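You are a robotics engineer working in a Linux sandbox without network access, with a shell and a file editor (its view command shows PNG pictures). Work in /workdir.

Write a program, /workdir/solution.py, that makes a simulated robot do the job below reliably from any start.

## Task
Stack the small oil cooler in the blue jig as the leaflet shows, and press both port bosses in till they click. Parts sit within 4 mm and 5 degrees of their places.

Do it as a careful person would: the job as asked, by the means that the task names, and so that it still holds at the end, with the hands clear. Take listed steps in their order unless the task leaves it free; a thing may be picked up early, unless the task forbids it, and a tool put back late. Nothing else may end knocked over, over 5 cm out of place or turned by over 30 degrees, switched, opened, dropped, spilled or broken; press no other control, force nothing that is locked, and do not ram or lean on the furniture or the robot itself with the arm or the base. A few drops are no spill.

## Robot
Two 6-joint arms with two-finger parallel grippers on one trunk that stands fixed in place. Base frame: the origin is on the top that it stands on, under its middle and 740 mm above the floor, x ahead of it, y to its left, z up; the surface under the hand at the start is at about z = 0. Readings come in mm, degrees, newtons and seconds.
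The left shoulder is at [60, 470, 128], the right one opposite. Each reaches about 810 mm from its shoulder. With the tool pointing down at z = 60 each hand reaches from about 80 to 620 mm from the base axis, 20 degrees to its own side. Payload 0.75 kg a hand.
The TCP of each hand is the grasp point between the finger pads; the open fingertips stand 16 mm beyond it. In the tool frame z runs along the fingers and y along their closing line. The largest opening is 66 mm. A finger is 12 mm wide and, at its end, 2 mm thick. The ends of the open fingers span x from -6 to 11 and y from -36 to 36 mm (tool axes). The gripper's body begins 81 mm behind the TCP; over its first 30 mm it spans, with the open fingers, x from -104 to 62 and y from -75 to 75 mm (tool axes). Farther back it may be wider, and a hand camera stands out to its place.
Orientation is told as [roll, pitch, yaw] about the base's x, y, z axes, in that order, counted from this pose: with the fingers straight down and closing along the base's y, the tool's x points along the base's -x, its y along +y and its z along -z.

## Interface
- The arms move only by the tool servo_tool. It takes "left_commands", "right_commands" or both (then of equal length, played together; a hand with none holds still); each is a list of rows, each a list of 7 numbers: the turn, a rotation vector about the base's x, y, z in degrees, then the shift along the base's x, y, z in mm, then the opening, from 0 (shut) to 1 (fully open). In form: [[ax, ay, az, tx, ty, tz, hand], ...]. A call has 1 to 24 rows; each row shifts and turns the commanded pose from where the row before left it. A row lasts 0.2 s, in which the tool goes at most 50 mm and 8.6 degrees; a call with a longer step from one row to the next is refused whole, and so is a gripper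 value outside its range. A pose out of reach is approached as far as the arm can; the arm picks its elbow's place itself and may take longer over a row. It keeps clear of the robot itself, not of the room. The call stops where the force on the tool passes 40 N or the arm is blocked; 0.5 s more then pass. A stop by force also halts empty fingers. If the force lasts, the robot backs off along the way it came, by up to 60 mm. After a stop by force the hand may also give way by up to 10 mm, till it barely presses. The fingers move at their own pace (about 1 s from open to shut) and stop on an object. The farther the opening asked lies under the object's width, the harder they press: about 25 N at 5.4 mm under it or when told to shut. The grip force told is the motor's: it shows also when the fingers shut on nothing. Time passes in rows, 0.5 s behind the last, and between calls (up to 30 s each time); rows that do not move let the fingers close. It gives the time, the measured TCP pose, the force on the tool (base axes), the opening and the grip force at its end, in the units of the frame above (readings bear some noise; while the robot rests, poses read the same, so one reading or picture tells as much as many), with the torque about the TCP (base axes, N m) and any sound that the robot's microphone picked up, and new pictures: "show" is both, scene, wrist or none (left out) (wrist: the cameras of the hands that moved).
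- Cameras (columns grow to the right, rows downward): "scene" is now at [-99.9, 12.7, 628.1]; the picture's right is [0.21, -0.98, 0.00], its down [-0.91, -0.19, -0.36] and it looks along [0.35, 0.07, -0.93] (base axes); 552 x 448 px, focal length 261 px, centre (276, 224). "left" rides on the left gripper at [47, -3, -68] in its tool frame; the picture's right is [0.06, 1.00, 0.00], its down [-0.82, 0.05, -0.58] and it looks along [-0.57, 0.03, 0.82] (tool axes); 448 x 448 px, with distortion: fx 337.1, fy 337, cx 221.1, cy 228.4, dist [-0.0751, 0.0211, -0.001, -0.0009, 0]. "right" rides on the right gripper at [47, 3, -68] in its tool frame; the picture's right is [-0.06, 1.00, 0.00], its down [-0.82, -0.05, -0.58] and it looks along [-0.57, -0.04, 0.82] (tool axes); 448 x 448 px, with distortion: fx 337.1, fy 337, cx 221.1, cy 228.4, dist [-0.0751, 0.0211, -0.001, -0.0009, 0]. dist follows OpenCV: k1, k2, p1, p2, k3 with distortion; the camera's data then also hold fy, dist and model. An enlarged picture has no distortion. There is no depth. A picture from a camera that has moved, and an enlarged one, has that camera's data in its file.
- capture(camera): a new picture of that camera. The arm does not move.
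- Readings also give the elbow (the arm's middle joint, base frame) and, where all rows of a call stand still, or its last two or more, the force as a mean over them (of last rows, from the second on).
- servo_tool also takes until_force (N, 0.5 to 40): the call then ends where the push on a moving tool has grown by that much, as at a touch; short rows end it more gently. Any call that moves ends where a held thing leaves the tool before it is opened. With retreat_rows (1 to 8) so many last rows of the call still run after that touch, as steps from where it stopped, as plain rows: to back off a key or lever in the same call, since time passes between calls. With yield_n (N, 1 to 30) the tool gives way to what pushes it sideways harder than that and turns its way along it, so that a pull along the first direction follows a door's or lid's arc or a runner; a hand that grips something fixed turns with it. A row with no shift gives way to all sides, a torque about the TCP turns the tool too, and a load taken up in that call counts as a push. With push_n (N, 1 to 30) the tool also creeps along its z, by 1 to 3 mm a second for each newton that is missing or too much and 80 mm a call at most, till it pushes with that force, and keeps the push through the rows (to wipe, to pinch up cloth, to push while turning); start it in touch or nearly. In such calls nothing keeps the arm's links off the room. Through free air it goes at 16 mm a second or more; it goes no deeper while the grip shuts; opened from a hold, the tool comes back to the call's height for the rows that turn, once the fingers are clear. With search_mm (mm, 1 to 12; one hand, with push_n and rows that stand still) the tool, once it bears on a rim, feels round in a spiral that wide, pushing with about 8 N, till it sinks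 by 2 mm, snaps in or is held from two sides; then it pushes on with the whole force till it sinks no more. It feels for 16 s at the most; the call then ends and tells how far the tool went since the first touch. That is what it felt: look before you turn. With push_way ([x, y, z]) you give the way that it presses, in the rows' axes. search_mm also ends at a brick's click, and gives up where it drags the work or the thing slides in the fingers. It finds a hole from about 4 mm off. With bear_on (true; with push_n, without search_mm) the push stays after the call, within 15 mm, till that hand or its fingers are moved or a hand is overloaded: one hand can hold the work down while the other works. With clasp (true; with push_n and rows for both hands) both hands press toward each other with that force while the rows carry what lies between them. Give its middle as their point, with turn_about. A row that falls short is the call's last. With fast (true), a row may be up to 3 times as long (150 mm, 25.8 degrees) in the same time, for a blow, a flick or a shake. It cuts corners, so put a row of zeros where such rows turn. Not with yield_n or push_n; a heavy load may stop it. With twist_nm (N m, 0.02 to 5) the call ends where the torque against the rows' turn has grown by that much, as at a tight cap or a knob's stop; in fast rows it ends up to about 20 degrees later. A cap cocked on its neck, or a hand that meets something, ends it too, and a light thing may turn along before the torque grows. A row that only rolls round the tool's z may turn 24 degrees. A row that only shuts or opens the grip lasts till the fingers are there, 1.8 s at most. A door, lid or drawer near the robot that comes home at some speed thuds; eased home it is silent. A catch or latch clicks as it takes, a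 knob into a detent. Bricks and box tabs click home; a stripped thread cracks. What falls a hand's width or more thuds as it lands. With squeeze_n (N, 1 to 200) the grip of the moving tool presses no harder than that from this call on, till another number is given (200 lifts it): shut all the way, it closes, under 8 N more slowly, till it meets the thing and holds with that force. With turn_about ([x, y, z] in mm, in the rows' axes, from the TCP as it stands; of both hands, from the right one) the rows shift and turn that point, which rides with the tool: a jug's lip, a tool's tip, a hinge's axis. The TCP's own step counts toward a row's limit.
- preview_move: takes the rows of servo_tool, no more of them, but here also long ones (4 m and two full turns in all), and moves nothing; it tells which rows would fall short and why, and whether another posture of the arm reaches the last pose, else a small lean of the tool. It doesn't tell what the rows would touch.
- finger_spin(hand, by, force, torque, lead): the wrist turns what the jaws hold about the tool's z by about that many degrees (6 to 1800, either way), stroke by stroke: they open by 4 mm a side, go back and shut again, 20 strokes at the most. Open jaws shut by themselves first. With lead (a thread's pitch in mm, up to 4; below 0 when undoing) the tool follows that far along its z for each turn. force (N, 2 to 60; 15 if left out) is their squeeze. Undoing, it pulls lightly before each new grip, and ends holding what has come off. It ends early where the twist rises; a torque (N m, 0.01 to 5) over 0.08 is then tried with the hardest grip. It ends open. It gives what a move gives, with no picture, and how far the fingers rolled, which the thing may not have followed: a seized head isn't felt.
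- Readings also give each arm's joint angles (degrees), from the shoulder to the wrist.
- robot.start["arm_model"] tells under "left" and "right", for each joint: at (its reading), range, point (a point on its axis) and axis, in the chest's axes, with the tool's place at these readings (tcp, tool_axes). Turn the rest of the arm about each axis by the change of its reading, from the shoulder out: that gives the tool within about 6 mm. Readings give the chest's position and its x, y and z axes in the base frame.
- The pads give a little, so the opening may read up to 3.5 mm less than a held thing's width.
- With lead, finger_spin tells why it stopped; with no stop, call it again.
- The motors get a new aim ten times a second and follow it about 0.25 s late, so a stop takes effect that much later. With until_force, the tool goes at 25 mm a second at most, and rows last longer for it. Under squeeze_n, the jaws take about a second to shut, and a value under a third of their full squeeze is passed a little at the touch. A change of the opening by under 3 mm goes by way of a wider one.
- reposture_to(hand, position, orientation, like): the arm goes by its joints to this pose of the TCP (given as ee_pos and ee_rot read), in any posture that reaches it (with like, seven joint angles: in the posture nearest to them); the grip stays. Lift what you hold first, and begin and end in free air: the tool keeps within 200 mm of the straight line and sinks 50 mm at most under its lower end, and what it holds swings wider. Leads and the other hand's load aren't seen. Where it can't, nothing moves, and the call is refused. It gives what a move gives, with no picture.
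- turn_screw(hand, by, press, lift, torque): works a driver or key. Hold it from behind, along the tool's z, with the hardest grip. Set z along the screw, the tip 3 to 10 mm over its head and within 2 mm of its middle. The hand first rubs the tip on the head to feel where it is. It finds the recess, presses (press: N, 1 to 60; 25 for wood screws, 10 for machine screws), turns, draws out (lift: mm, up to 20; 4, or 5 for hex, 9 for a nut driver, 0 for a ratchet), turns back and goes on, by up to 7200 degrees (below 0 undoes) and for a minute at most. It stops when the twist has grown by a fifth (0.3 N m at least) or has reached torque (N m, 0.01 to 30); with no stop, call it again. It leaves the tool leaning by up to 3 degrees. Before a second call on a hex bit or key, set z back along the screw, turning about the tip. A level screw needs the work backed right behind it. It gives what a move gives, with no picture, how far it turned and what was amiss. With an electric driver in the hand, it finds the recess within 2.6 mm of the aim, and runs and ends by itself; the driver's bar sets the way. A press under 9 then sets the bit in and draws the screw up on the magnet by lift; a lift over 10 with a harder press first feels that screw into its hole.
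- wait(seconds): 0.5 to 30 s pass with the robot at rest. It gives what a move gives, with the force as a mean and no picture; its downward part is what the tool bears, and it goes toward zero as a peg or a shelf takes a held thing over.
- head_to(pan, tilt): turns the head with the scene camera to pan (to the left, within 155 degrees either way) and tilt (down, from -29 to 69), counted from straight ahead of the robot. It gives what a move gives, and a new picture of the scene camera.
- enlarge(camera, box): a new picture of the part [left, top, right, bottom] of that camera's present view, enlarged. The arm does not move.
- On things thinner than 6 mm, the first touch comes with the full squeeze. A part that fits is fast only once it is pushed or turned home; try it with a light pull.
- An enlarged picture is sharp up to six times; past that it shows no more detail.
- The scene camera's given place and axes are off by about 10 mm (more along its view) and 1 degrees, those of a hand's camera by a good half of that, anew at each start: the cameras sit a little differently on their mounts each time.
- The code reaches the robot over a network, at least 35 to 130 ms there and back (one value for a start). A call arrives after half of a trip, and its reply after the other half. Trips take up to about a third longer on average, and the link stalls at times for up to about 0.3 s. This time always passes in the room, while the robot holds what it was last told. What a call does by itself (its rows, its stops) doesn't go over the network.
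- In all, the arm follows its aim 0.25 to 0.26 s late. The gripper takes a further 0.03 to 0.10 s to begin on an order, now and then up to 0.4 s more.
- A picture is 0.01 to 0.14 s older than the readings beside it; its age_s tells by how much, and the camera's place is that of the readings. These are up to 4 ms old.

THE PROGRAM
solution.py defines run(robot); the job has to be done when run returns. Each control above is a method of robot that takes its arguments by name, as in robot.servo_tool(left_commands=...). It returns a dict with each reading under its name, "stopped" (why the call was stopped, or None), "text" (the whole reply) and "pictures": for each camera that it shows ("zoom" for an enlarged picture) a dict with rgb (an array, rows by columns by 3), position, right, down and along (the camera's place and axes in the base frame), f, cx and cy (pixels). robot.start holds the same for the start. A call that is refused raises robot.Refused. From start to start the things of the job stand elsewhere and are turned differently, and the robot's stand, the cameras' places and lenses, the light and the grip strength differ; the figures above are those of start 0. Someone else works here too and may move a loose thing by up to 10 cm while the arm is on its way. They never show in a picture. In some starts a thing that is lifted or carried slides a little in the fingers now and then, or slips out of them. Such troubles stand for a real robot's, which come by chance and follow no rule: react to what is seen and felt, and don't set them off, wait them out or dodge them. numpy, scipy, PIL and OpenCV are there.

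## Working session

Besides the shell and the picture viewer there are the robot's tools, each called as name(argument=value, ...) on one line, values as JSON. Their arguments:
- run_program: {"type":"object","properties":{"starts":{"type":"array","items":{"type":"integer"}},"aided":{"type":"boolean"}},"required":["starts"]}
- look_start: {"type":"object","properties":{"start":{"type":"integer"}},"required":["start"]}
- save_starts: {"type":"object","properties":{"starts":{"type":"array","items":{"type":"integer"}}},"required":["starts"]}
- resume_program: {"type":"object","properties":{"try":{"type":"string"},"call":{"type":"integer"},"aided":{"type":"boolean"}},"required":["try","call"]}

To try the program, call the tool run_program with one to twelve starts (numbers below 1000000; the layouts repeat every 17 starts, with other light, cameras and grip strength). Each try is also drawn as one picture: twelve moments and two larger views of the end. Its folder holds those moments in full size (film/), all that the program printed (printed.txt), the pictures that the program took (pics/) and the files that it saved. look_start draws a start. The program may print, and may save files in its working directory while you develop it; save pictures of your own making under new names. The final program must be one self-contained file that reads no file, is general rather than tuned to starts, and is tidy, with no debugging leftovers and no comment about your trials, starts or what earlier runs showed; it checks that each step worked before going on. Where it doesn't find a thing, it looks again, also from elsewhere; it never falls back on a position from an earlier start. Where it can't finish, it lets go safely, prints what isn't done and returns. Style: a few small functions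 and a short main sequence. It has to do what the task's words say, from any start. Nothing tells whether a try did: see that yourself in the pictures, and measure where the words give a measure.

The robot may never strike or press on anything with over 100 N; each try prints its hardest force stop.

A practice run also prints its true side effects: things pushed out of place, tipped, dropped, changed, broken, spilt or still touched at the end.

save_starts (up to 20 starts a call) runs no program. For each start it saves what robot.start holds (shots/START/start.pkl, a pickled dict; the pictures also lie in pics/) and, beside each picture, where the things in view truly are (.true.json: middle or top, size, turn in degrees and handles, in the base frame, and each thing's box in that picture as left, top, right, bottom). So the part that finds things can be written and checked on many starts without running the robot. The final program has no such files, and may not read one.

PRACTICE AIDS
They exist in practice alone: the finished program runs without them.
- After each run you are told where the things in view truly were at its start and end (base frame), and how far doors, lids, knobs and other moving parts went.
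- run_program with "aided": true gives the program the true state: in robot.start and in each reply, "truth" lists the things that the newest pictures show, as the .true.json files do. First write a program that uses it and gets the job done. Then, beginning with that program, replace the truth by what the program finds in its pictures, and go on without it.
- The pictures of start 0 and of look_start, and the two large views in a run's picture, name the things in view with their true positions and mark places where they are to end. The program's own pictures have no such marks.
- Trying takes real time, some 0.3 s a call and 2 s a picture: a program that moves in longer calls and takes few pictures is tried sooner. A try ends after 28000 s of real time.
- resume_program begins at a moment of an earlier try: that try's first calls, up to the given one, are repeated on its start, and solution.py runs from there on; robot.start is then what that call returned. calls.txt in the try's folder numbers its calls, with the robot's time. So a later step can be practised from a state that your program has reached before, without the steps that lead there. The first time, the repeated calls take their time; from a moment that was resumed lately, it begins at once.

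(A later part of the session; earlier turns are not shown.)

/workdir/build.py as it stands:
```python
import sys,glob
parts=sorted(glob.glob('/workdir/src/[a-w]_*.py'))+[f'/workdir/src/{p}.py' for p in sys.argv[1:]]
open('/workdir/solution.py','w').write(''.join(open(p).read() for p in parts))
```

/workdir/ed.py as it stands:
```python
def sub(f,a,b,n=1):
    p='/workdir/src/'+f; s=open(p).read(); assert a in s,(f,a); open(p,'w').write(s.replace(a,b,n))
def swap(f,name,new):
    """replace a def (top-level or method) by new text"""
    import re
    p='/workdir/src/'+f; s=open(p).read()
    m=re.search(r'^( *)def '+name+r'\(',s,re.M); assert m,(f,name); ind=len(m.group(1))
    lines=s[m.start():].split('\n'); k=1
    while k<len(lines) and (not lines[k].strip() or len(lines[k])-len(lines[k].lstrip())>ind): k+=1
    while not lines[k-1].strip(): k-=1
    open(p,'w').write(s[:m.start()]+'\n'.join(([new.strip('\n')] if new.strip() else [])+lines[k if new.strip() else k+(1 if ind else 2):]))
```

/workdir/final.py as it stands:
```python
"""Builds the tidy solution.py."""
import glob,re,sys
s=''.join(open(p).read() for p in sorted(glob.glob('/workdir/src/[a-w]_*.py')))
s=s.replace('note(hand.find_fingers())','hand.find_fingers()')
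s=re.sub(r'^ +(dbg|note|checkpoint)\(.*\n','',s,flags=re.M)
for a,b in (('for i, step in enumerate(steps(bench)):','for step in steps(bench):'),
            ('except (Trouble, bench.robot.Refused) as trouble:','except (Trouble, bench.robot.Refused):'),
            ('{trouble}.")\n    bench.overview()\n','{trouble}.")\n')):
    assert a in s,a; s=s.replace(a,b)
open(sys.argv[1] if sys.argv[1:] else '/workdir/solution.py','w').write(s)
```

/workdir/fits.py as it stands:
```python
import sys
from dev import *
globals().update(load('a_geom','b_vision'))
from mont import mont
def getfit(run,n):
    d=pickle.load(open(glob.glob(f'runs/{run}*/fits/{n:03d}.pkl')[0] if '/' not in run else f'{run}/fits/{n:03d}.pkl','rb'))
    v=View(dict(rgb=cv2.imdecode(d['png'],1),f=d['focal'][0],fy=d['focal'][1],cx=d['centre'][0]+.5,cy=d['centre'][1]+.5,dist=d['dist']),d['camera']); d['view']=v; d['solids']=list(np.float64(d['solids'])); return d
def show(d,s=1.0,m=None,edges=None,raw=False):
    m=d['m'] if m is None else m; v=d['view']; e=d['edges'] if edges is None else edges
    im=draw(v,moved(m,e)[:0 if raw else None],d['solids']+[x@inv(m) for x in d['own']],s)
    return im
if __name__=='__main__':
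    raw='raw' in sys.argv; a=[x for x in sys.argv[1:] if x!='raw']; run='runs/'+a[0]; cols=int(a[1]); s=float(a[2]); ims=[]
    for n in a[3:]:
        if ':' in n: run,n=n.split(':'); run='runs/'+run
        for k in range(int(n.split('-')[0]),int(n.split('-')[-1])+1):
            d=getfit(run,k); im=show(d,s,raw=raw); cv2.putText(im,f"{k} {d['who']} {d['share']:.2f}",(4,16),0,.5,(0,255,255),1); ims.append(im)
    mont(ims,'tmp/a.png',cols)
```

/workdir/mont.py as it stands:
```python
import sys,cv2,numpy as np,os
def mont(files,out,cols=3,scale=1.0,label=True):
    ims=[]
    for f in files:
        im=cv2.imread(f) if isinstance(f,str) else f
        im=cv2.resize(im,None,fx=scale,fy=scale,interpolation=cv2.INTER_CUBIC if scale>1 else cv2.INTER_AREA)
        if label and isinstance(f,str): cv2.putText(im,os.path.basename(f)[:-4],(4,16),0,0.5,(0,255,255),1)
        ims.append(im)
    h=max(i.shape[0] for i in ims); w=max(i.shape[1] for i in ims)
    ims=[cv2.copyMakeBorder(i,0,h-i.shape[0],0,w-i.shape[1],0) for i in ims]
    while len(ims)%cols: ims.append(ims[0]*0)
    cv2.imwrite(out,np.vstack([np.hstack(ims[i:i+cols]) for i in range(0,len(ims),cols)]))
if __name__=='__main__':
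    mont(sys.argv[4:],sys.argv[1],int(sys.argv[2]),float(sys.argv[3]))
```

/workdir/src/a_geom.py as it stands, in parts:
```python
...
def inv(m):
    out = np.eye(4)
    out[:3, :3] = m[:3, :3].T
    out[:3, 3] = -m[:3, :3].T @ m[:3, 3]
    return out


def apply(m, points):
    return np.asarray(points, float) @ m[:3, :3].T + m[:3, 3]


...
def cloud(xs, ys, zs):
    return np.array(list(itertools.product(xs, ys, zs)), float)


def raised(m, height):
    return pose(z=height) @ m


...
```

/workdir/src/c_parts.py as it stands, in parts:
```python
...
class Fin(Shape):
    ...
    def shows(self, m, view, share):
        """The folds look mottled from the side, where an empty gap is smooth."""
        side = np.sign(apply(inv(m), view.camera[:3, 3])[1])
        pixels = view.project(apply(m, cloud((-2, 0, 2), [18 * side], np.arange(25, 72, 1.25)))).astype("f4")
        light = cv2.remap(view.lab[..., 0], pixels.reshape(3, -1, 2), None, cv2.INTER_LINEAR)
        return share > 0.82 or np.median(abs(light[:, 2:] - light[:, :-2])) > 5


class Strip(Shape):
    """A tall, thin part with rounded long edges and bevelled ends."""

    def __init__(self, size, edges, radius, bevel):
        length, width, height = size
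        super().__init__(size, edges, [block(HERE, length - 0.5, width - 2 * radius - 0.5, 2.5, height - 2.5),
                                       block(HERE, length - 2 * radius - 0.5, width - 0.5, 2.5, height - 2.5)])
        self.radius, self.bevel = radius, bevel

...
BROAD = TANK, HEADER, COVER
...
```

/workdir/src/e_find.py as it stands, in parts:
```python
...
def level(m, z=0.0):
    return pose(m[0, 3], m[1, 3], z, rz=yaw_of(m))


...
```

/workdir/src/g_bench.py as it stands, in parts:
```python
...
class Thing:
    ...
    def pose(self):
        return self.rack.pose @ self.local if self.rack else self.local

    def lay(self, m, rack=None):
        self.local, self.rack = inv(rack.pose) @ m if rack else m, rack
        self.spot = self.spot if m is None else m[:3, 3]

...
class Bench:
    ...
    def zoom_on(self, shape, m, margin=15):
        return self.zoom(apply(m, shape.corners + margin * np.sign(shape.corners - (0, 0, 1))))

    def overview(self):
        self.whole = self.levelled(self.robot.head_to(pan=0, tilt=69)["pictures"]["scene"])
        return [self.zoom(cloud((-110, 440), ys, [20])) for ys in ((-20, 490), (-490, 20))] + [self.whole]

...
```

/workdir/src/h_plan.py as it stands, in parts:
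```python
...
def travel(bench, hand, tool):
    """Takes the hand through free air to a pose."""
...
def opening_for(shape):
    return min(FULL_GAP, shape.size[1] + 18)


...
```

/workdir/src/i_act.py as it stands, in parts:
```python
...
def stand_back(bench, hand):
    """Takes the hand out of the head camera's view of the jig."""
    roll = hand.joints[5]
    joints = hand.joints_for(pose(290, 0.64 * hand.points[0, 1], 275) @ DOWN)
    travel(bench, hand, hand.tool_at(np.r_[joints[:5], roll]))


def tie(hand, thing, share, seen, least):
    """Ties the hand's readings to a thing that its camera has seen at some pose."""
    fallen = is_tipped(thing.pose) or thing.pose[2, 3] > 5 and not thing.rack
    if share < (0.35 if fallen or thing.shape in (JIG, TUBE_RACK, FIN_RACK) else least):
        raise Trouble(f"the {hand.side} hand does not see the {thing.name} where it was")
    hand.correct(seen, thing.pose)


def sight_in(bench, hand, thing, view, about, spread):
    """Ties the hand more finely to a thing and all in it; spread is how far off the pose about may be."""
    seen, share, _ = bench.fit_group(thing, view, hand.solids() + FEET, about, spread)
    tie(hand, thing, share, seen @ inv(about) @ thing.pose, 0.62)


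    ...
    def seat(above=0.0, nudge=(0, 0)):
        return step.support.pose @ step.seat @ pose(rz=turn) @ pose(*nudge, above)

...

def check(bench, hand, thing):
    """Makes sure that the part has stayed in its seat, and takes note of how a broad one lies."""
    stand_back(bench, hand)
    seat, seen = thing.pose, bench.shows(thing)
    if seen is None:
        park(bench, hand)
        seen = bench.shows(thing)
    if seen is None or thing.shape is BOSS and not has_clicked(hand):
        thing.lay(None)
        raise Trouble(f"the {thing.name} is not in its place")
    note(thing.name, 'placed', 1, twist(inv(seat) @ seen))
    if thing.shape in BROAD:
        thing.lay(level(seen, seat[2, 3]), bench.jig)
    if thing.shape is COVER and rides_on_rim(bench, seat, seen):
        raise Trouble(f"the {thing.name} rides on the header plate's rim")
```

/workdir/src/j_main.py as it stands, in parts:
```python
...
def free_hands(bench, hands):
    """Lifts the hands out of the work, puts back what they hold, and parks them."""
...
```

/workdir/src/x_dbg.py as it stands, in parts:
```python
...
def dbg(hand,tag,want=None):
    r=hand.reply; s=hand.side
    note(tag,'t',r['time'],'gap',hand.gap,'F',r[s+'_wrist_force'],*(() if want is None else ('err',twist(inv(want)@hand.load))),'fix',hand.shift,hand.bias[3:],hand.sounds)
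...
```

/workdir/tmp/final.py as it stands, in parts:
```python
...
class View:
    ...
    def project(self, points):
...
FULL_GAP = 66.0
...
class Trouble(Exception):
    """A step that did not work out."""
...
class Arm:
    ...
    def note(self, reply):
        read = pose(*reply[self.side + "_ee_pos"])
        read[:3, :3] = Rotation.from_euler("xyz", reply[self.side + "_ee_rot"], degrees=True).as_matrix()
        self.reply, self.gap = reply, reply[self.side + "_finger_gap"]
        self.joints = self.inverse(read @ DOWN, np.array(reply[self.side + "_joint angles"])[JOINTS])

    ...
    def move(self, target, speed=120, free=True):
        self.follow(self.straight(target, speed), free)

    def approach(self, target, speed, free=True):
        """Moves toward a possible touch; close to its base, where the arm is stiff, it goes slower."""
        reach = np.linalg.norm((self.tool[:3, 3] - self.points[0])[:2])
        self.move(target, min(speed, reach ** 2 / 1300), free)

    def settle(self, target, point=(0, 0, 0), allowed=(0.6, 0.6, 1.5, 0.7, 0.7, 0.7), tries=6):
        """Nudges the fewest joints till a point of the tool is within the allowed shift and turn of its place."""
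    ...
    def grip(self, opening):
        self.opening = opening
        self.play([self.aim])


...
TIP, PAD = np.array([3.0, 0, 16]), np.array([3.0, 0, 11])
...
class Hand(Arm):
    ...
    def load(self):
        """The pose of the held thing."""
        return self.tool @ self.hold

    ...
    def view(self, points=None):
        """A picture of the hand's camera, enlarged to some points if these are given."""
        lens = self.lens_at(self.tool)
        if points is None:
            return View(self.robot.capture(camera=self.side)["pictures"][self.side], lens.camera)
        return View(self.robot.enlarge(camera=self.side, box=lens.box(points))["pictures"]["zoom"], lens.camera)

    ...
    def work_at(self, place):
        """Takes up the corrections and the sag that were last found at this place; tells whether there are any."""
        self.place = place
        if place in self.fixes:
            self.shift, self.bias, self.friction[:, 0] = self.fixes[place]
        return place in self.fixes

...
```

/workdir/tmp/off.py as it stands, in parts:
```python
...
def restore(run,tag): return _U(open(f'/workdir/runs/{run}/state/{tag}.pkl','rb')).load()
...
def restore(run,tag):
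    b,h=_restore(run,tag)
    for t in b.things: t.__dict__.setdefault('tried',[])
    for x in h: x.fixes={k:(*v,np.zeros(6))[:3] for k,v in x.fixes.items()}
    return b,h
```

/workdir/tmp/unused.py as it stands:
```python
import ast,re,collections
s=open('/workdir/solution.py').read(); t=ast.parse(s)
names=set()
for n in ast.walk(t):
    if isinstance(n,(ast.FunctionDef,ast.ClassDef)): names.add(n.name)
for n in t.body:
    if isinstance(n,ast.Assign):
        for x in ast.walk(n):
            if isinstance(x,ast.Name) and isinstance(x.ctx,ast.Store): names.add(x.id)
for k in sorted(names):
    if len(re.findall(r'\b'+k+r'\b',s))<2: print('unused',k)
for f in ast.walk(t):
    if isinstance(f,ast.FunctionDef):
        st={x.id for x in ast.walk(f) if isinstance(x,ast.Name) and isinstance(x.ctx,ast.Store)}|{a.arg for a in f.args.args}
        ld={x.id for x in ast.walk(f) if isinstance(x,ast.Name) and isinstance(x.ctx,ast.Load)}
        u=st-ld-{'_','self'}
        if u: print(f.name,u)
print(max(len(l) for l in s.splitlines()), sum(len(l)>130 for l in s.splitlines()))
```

View /workdir/tmp/a.png

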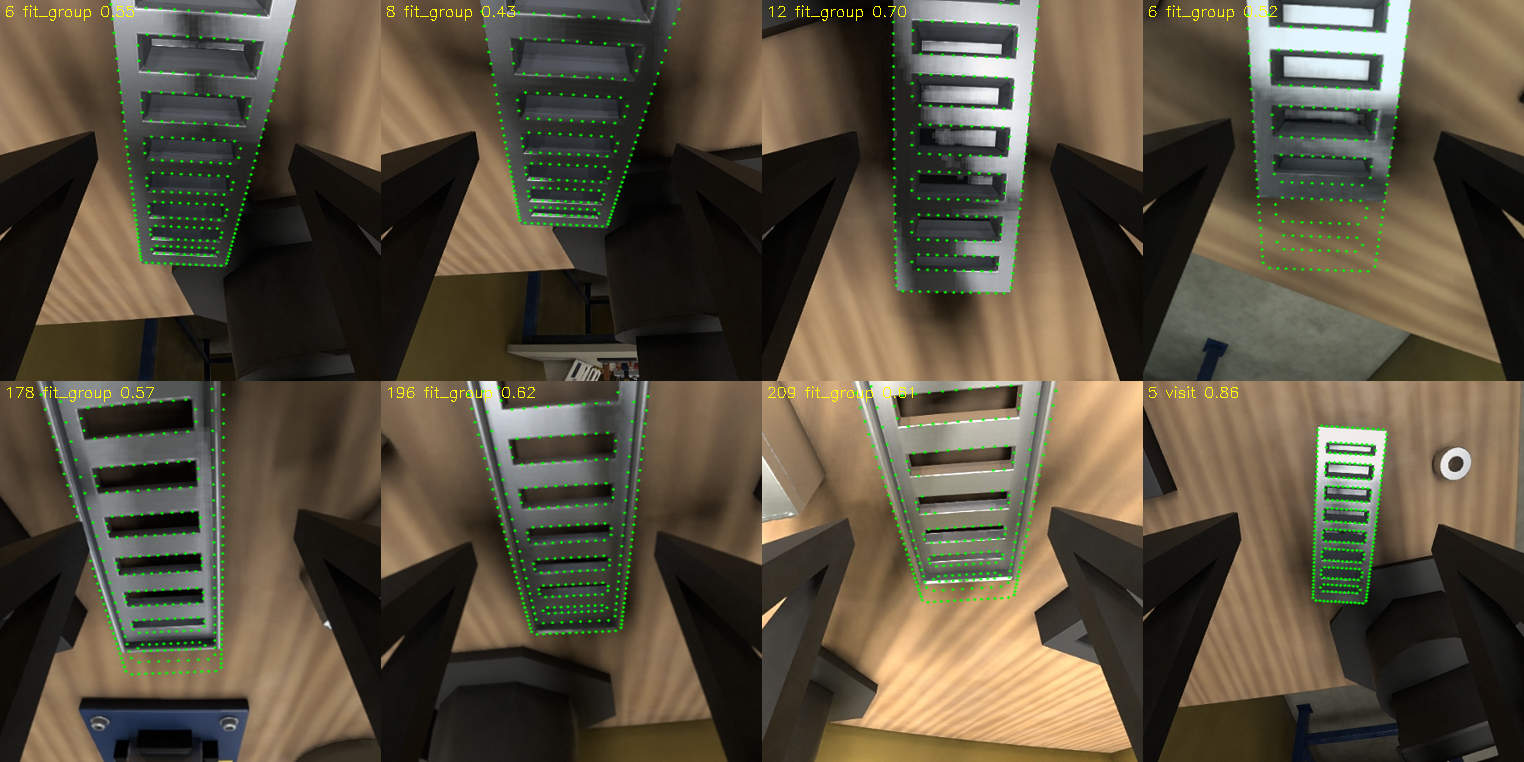

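```bash
cd /workdir; cat > tmp/e.py <<'EOF'
from ed import *
sub('i_act.py', """    tie(hand, thing, share, seen @ inv(about) @ thing.pose, 0.62)
""", """    unmoved = np.linalg.norm((seen - about)[:2, 3]) < 3         # then it may show faintly, in the hand's shadow
    tie(hand, thing, share, seen @ inv(about) @ thing.pose, 0.4 if unmoved else 0.62)
""")
sub('c_parts.py', """        return share > 0.82 or np.median(abs(light[:, 2:] - light[:, :-2])) > 5
""", """        return share > 0.82 or np.median(abs(light[:, 2:] - light[:, :-2])) > 5

    def stagger(self, m, view):
        \"\"\"How far its smooth top lies to the side of where a pose has it.\"\"\"
        across = np.arange(-44, 44.1, 0.5)
        pixels = view.project(apply(m, cloud(range(-4, 5), across, [79]))).astype("f4").reshape(9, -1, 2)
        colours = cv2.remap(view.lab, pixels, None, cv2.INTER_LINEAR)
        steps = np.tanh(np.linalg.norm(colours[:, 4:] - colours[:, :-4], axis=2) / 25).mean(0)
        spans = np.lib.stride_tricks.sliding_window_view(steps, 73)
        return across[38 + np.argmax(np.minimum(spans[:, 0], spans[:, -1]) - 2 * spans[:, 5:-5].mean(1))]
""")
sub('i_act.py', """def check(bench, hand, thing):
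""", """def pinch(bench, hand, fin, stagger):
    \"\"\"Shuts the fingers on a fin that stands out of its row, which brings it flush with its neighbours.\"\"\"
    flush, astride = (fin.pose @ pose(y=y) @ inv(hand.hold) for y in (0, stagger / 2))
    hand.work_at(bench.jig)
    hand.opening = FULL_GAP
    travel(bench, hand, raised(astride, 55))
    hand.settle(raised(astride, 55), TIP, (1.5, 1.5, 4, 1, 1, 2))
    hand.approach(astride, 60, free=False)
    hand.settle(flush, TIP, (1.5, 1, 2, 1, 1, 2))
    hand.grip(0)
    dbg(hand, 'pinched')
    hand.grip(opening_for(fin.shape))
    hand.move(raised(hand.tool, 50), 80)
    stand_back(bench, hand)


def square_up(bench, hand, fin):
    \"\"\"Makes sure that a fin stands in line with the tubes.\"\"\"
    for pinches, allowed in enumerate((3, 3.5, 4)):
        stagger = fin.shape.stagger(fin.pose, bench.zoom_on(fin.shape, fin.pose))
        note('stagger', stagger)
        if abs(stagger) <= allowed:
            return
        if pinches < 2:
            pinch(bench, hand, fin, stagger)
    raise Trouble(f"the {fin.name} stands out of its row")


def check(bench, hand, thing):
""")
sub('i_act.py', """    if thing.shape in BROAD:
        thing.lay(level(seen, seat[2, 3]), bench.jig)
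""", """    if isinstance(thing.shape, Fin):
        square_up(bench, hand, thing)
    if thing.shape in BROAD:
        thing.lay(level(seen, seat[2, 3]), bench.jig)
""")
EOF
PYTHONPATH=. python3 tmp/e.py; cat > src/x_r147.py <<'EOF'

def run(robot):
    bench, hands = restore('053_start147', 16)
    for hand in hands:
        hand.note(robot.start)
    fin = min(bench.fins, key=lambda t: t.pose[1, 3])
    bench.overview()
    check(bench, hands[1], fin)
    free_hands(bench, hands)
    note('ALL DONE')
EOF
python3 build.py x_r147 x_dbg; cat src/x_r126.py; sed -n 568,571p runs/053_start147/calls.txt
```

```text
def run(robot):
    bench, hands = restore('047_start126', 16)
    for hand in hands:
        hand.note(robot.start)
        hand.aim = hand.forward(hand.joints)[0]
    hands[1].parked = False
    bench.header.lay(None)
    recover(bench, hands)
    for i, step in enumerate(steps(bench)):
        if i >= 16:
            checkpoint(bench, hands, i)
            persist(bench, hands, fit_in, step)
    free_hands(bench, hands)
    note('ALL DONE')
568 806.6 s servo_tool
569 806.6 s enlarge
570 807.6 s preview_move
571 807.6 s preview_move
```

resume_program(try="053_start147", call=568)

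```text
start 147: the program ran to its end; ended at 836 s after 23 calls; force stops 0; side effects: none; picture: runs/054_start147/film.png
truly, at the start (base frame, mm): lower tank middle [58.0, 283.0, 15.0], turned -164.0 degrees; flat tube middle [209.0, 366.0, 64.0], turned -89.0 degrees; flat tube middle [209.0, 336.0, 64.0], turned -89.0 degrees; flat tube middle [209.0, 306.0, 64.0], turned -89.0 degrees; flat tube middle [210.0, 276.0, 64.0], turned -89.0 degrees; flat tube middle [210.0, 246.0, 64.0], turned -89.0 degrees; flat tube middle [210.0, 216.0, 64.0], turned -89.0 degrees; side plate middle [208.0, 394.0, 64.0], turned -89.0 degrees; side plate middle [211.0, 184.0, 64.0], turned -89.0 degrees; fin strip middle [232.0, -198.0, 46.0], turned -101.0 degrees; fin strip middle [226.0, -228.0, 46.0], turned -101.0 degrees; fin strip middle [220.0, -257.0, 46.0], turned -101.0 degrees; fin strip middle [214.0, -286.0, 46.0], turned -101.0 degrees; fin strip middle [208.0, -316.0, 46.0], turned -101.0 degrees; fin strip middle [203.0, -345.0, 46.0], turned -101.0 degrees; fin strip middle [197.0, -375.0, 46.0], turned -101.0 degrees
truly, at the end (base frame, mm): lower tank middle [120.0, 0.0, 25.0], turned -90.0 degrees; flat tube middle [120.0, 47.0, 76.0], turned -90.0 degrees; flat tube middle [120.0, 28.0, 76.0], turned -90.0 degrees; flat tube middle [120.0, 9.0, 76.0], turned -90.0 degrees; flat tube middle [120.0, -10.0, 76.0], turned -90.0 degrees; flat tube middle [120.0, -29.0, 76.0], turned -90.0 degrees; flat tube middle [121.0, -48.0, 76.0], turned -90.0 degrees; side plate middle [120.0, 65.0, 76.0], turned 90.0 degrees; side plate middle [120.0, -65.0, 76.0], turned -90.0 degrees; fin strip middle [121.0, 56.0, 80.0], turned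 -90.0 degrees; fin strip middle [120.0, 37.0, 80.0], turned -90.0 degrees; fin strip middle [121.0, 19.0, 80.0], turned -90.0 degrees; fin strip middle [120.0, -1.0, 80.0], turned -90.0 degrees; fin strip middle [119.0, -19.0, 80.0], turned -90.0 degrees; fin strip middle [120.0, -38.0, 80.0], turned -90.0 degrees; fin strip middle [119.0, -57.0, 80.0], turned 90.0 degrees
```

```bash
cd /workdir; cat runs/054_start147/log.txt | cut -c1-200; python3 - <<'EOF'
import pickle, numpy as np
np.set_printoptions(precision=1,suppress=True,linewidth=200)
L=pickle.load(open('runs/054_start147/log.pkl','rb'))
for i,e in enumerate(L):
    r=e[2]
    if e[0]=='servo_tool': print(i,r['right_ee_pos'],r['right_ee_rot'],r['right_wrist_force'],r['right_finger_gap'], r.get('stopped'))
EOF
ls runs/054_start147/pics; python3 fits.py 054_start147 2 1 1 raw
```

```text
6   fit001 shows 0.7 [ 0.5 -1.   0.   0.  -0.4 -0.4] [0.7 1.  0.5 0.5 0.6 0.8]
6 fin strip 1 placed 1 [ 0.5 -1.   0.   0.  -0.4 -0.4]
7 stagger -13.5
14 pinched t 821.8 gap 34.8 F [-0.6, -0.9, -0.8] fix [  9.4 -15.4   0.3] [ 4.1 -1.2 -2.7] 
19 stagger 2.0
23 ALL DONE
23 cpu 1
5 [286.4, -298.3, 276.9] [-4.0, 1.1, 45.1] [1.0, 0.2, 1.4] 54.1 None
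9 [129.7, -50.7, 178.1] [-3.4, -8.8, 88.5] [0.2, -2.9, 0.8] 65.9 None
10 [126.1, -51.5, 123.2] [-3.5, -9.2, 89.9] [0.4, -0.6, 0.1] 65.9 None
11 [121.0, -49.5, 121.3] [-3.3, -9.7, 90.0] [1.1, 5.3, 0.9] 65.9 None
12 [120.8, -52.4, 122.7] [-3.1, -8.8, 89.2] [-0.5, -4.2, -2.7] 65.9 None
13 [120.8, -49.0, 123.4] [-3.1, -9.1, 89.6] [0.3, -0.2, 0.2] 65.9 None
14 [120.5, -48.8, 123.5] [-3.1, -9.1, 89.7] [-0.6, -0.9, -0.8] 34.8 None
15 [120.6, -48.7, 123.6] [-3.1, -9.1, 89.5] [0.1, -0.1, -0.2] 54.1 None
16 [120.9, -46.1, 174.1] [-3.2, -9.4, 88.4] [-0.3, 0.3, -2.1] 54.1 None
18 [291.2, -300.9, 281.4] [-4.4, 0.8, 43.6] [2.0, 2.0, 2.3] 54.1 None
20 [291.4, -301.2, 281.4] [-4.5, 0.8, 43.1] [1.9, 1.4, 2.6] 66.2 None
21 [293.5, -298.1, 309.7] [-4.4, 1.1, 42.9] [-2.8, 0.3, -3.5] 66.2 None
23 [311.6, -449.5, 259.5] [-5.8, 15.3, -4.4] [1.0, 0.1, 1.2] 66.2 None
620_scene.json
620_scene.png
621_zoom.json
621_zoom.png
622_zoom.json
622_zoom.png
625_zoom.json
625_zoom.png
626_zoom.json
626_zoom.png
638_zoom.json
638_zoom.png
```

```bash
cd /workdir; rm -rf src_old13; cp -r src src_old13; python3 final.py; python3 tmp/unused.py; wc -l solution.py; grep -n "dbg\|note(\|checkpoint\|open(\|pickle" solution.py | head; python3 -c "import solution"
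```

```text
unused ON_RIMS
unused SLID
unused TURNED
outline {'eye'}
sharpen {'view'}
belied {'m', 'view', 'solids'}
shows {'m', 'view'}
129 0
1828 solution.py
565:        self.note(robot.start)
613:    def note(self, reply):
631:            self.note(self.robot.servo_tool(**{self.side + "_commands": rows[i:i + 24]}, **options))
```

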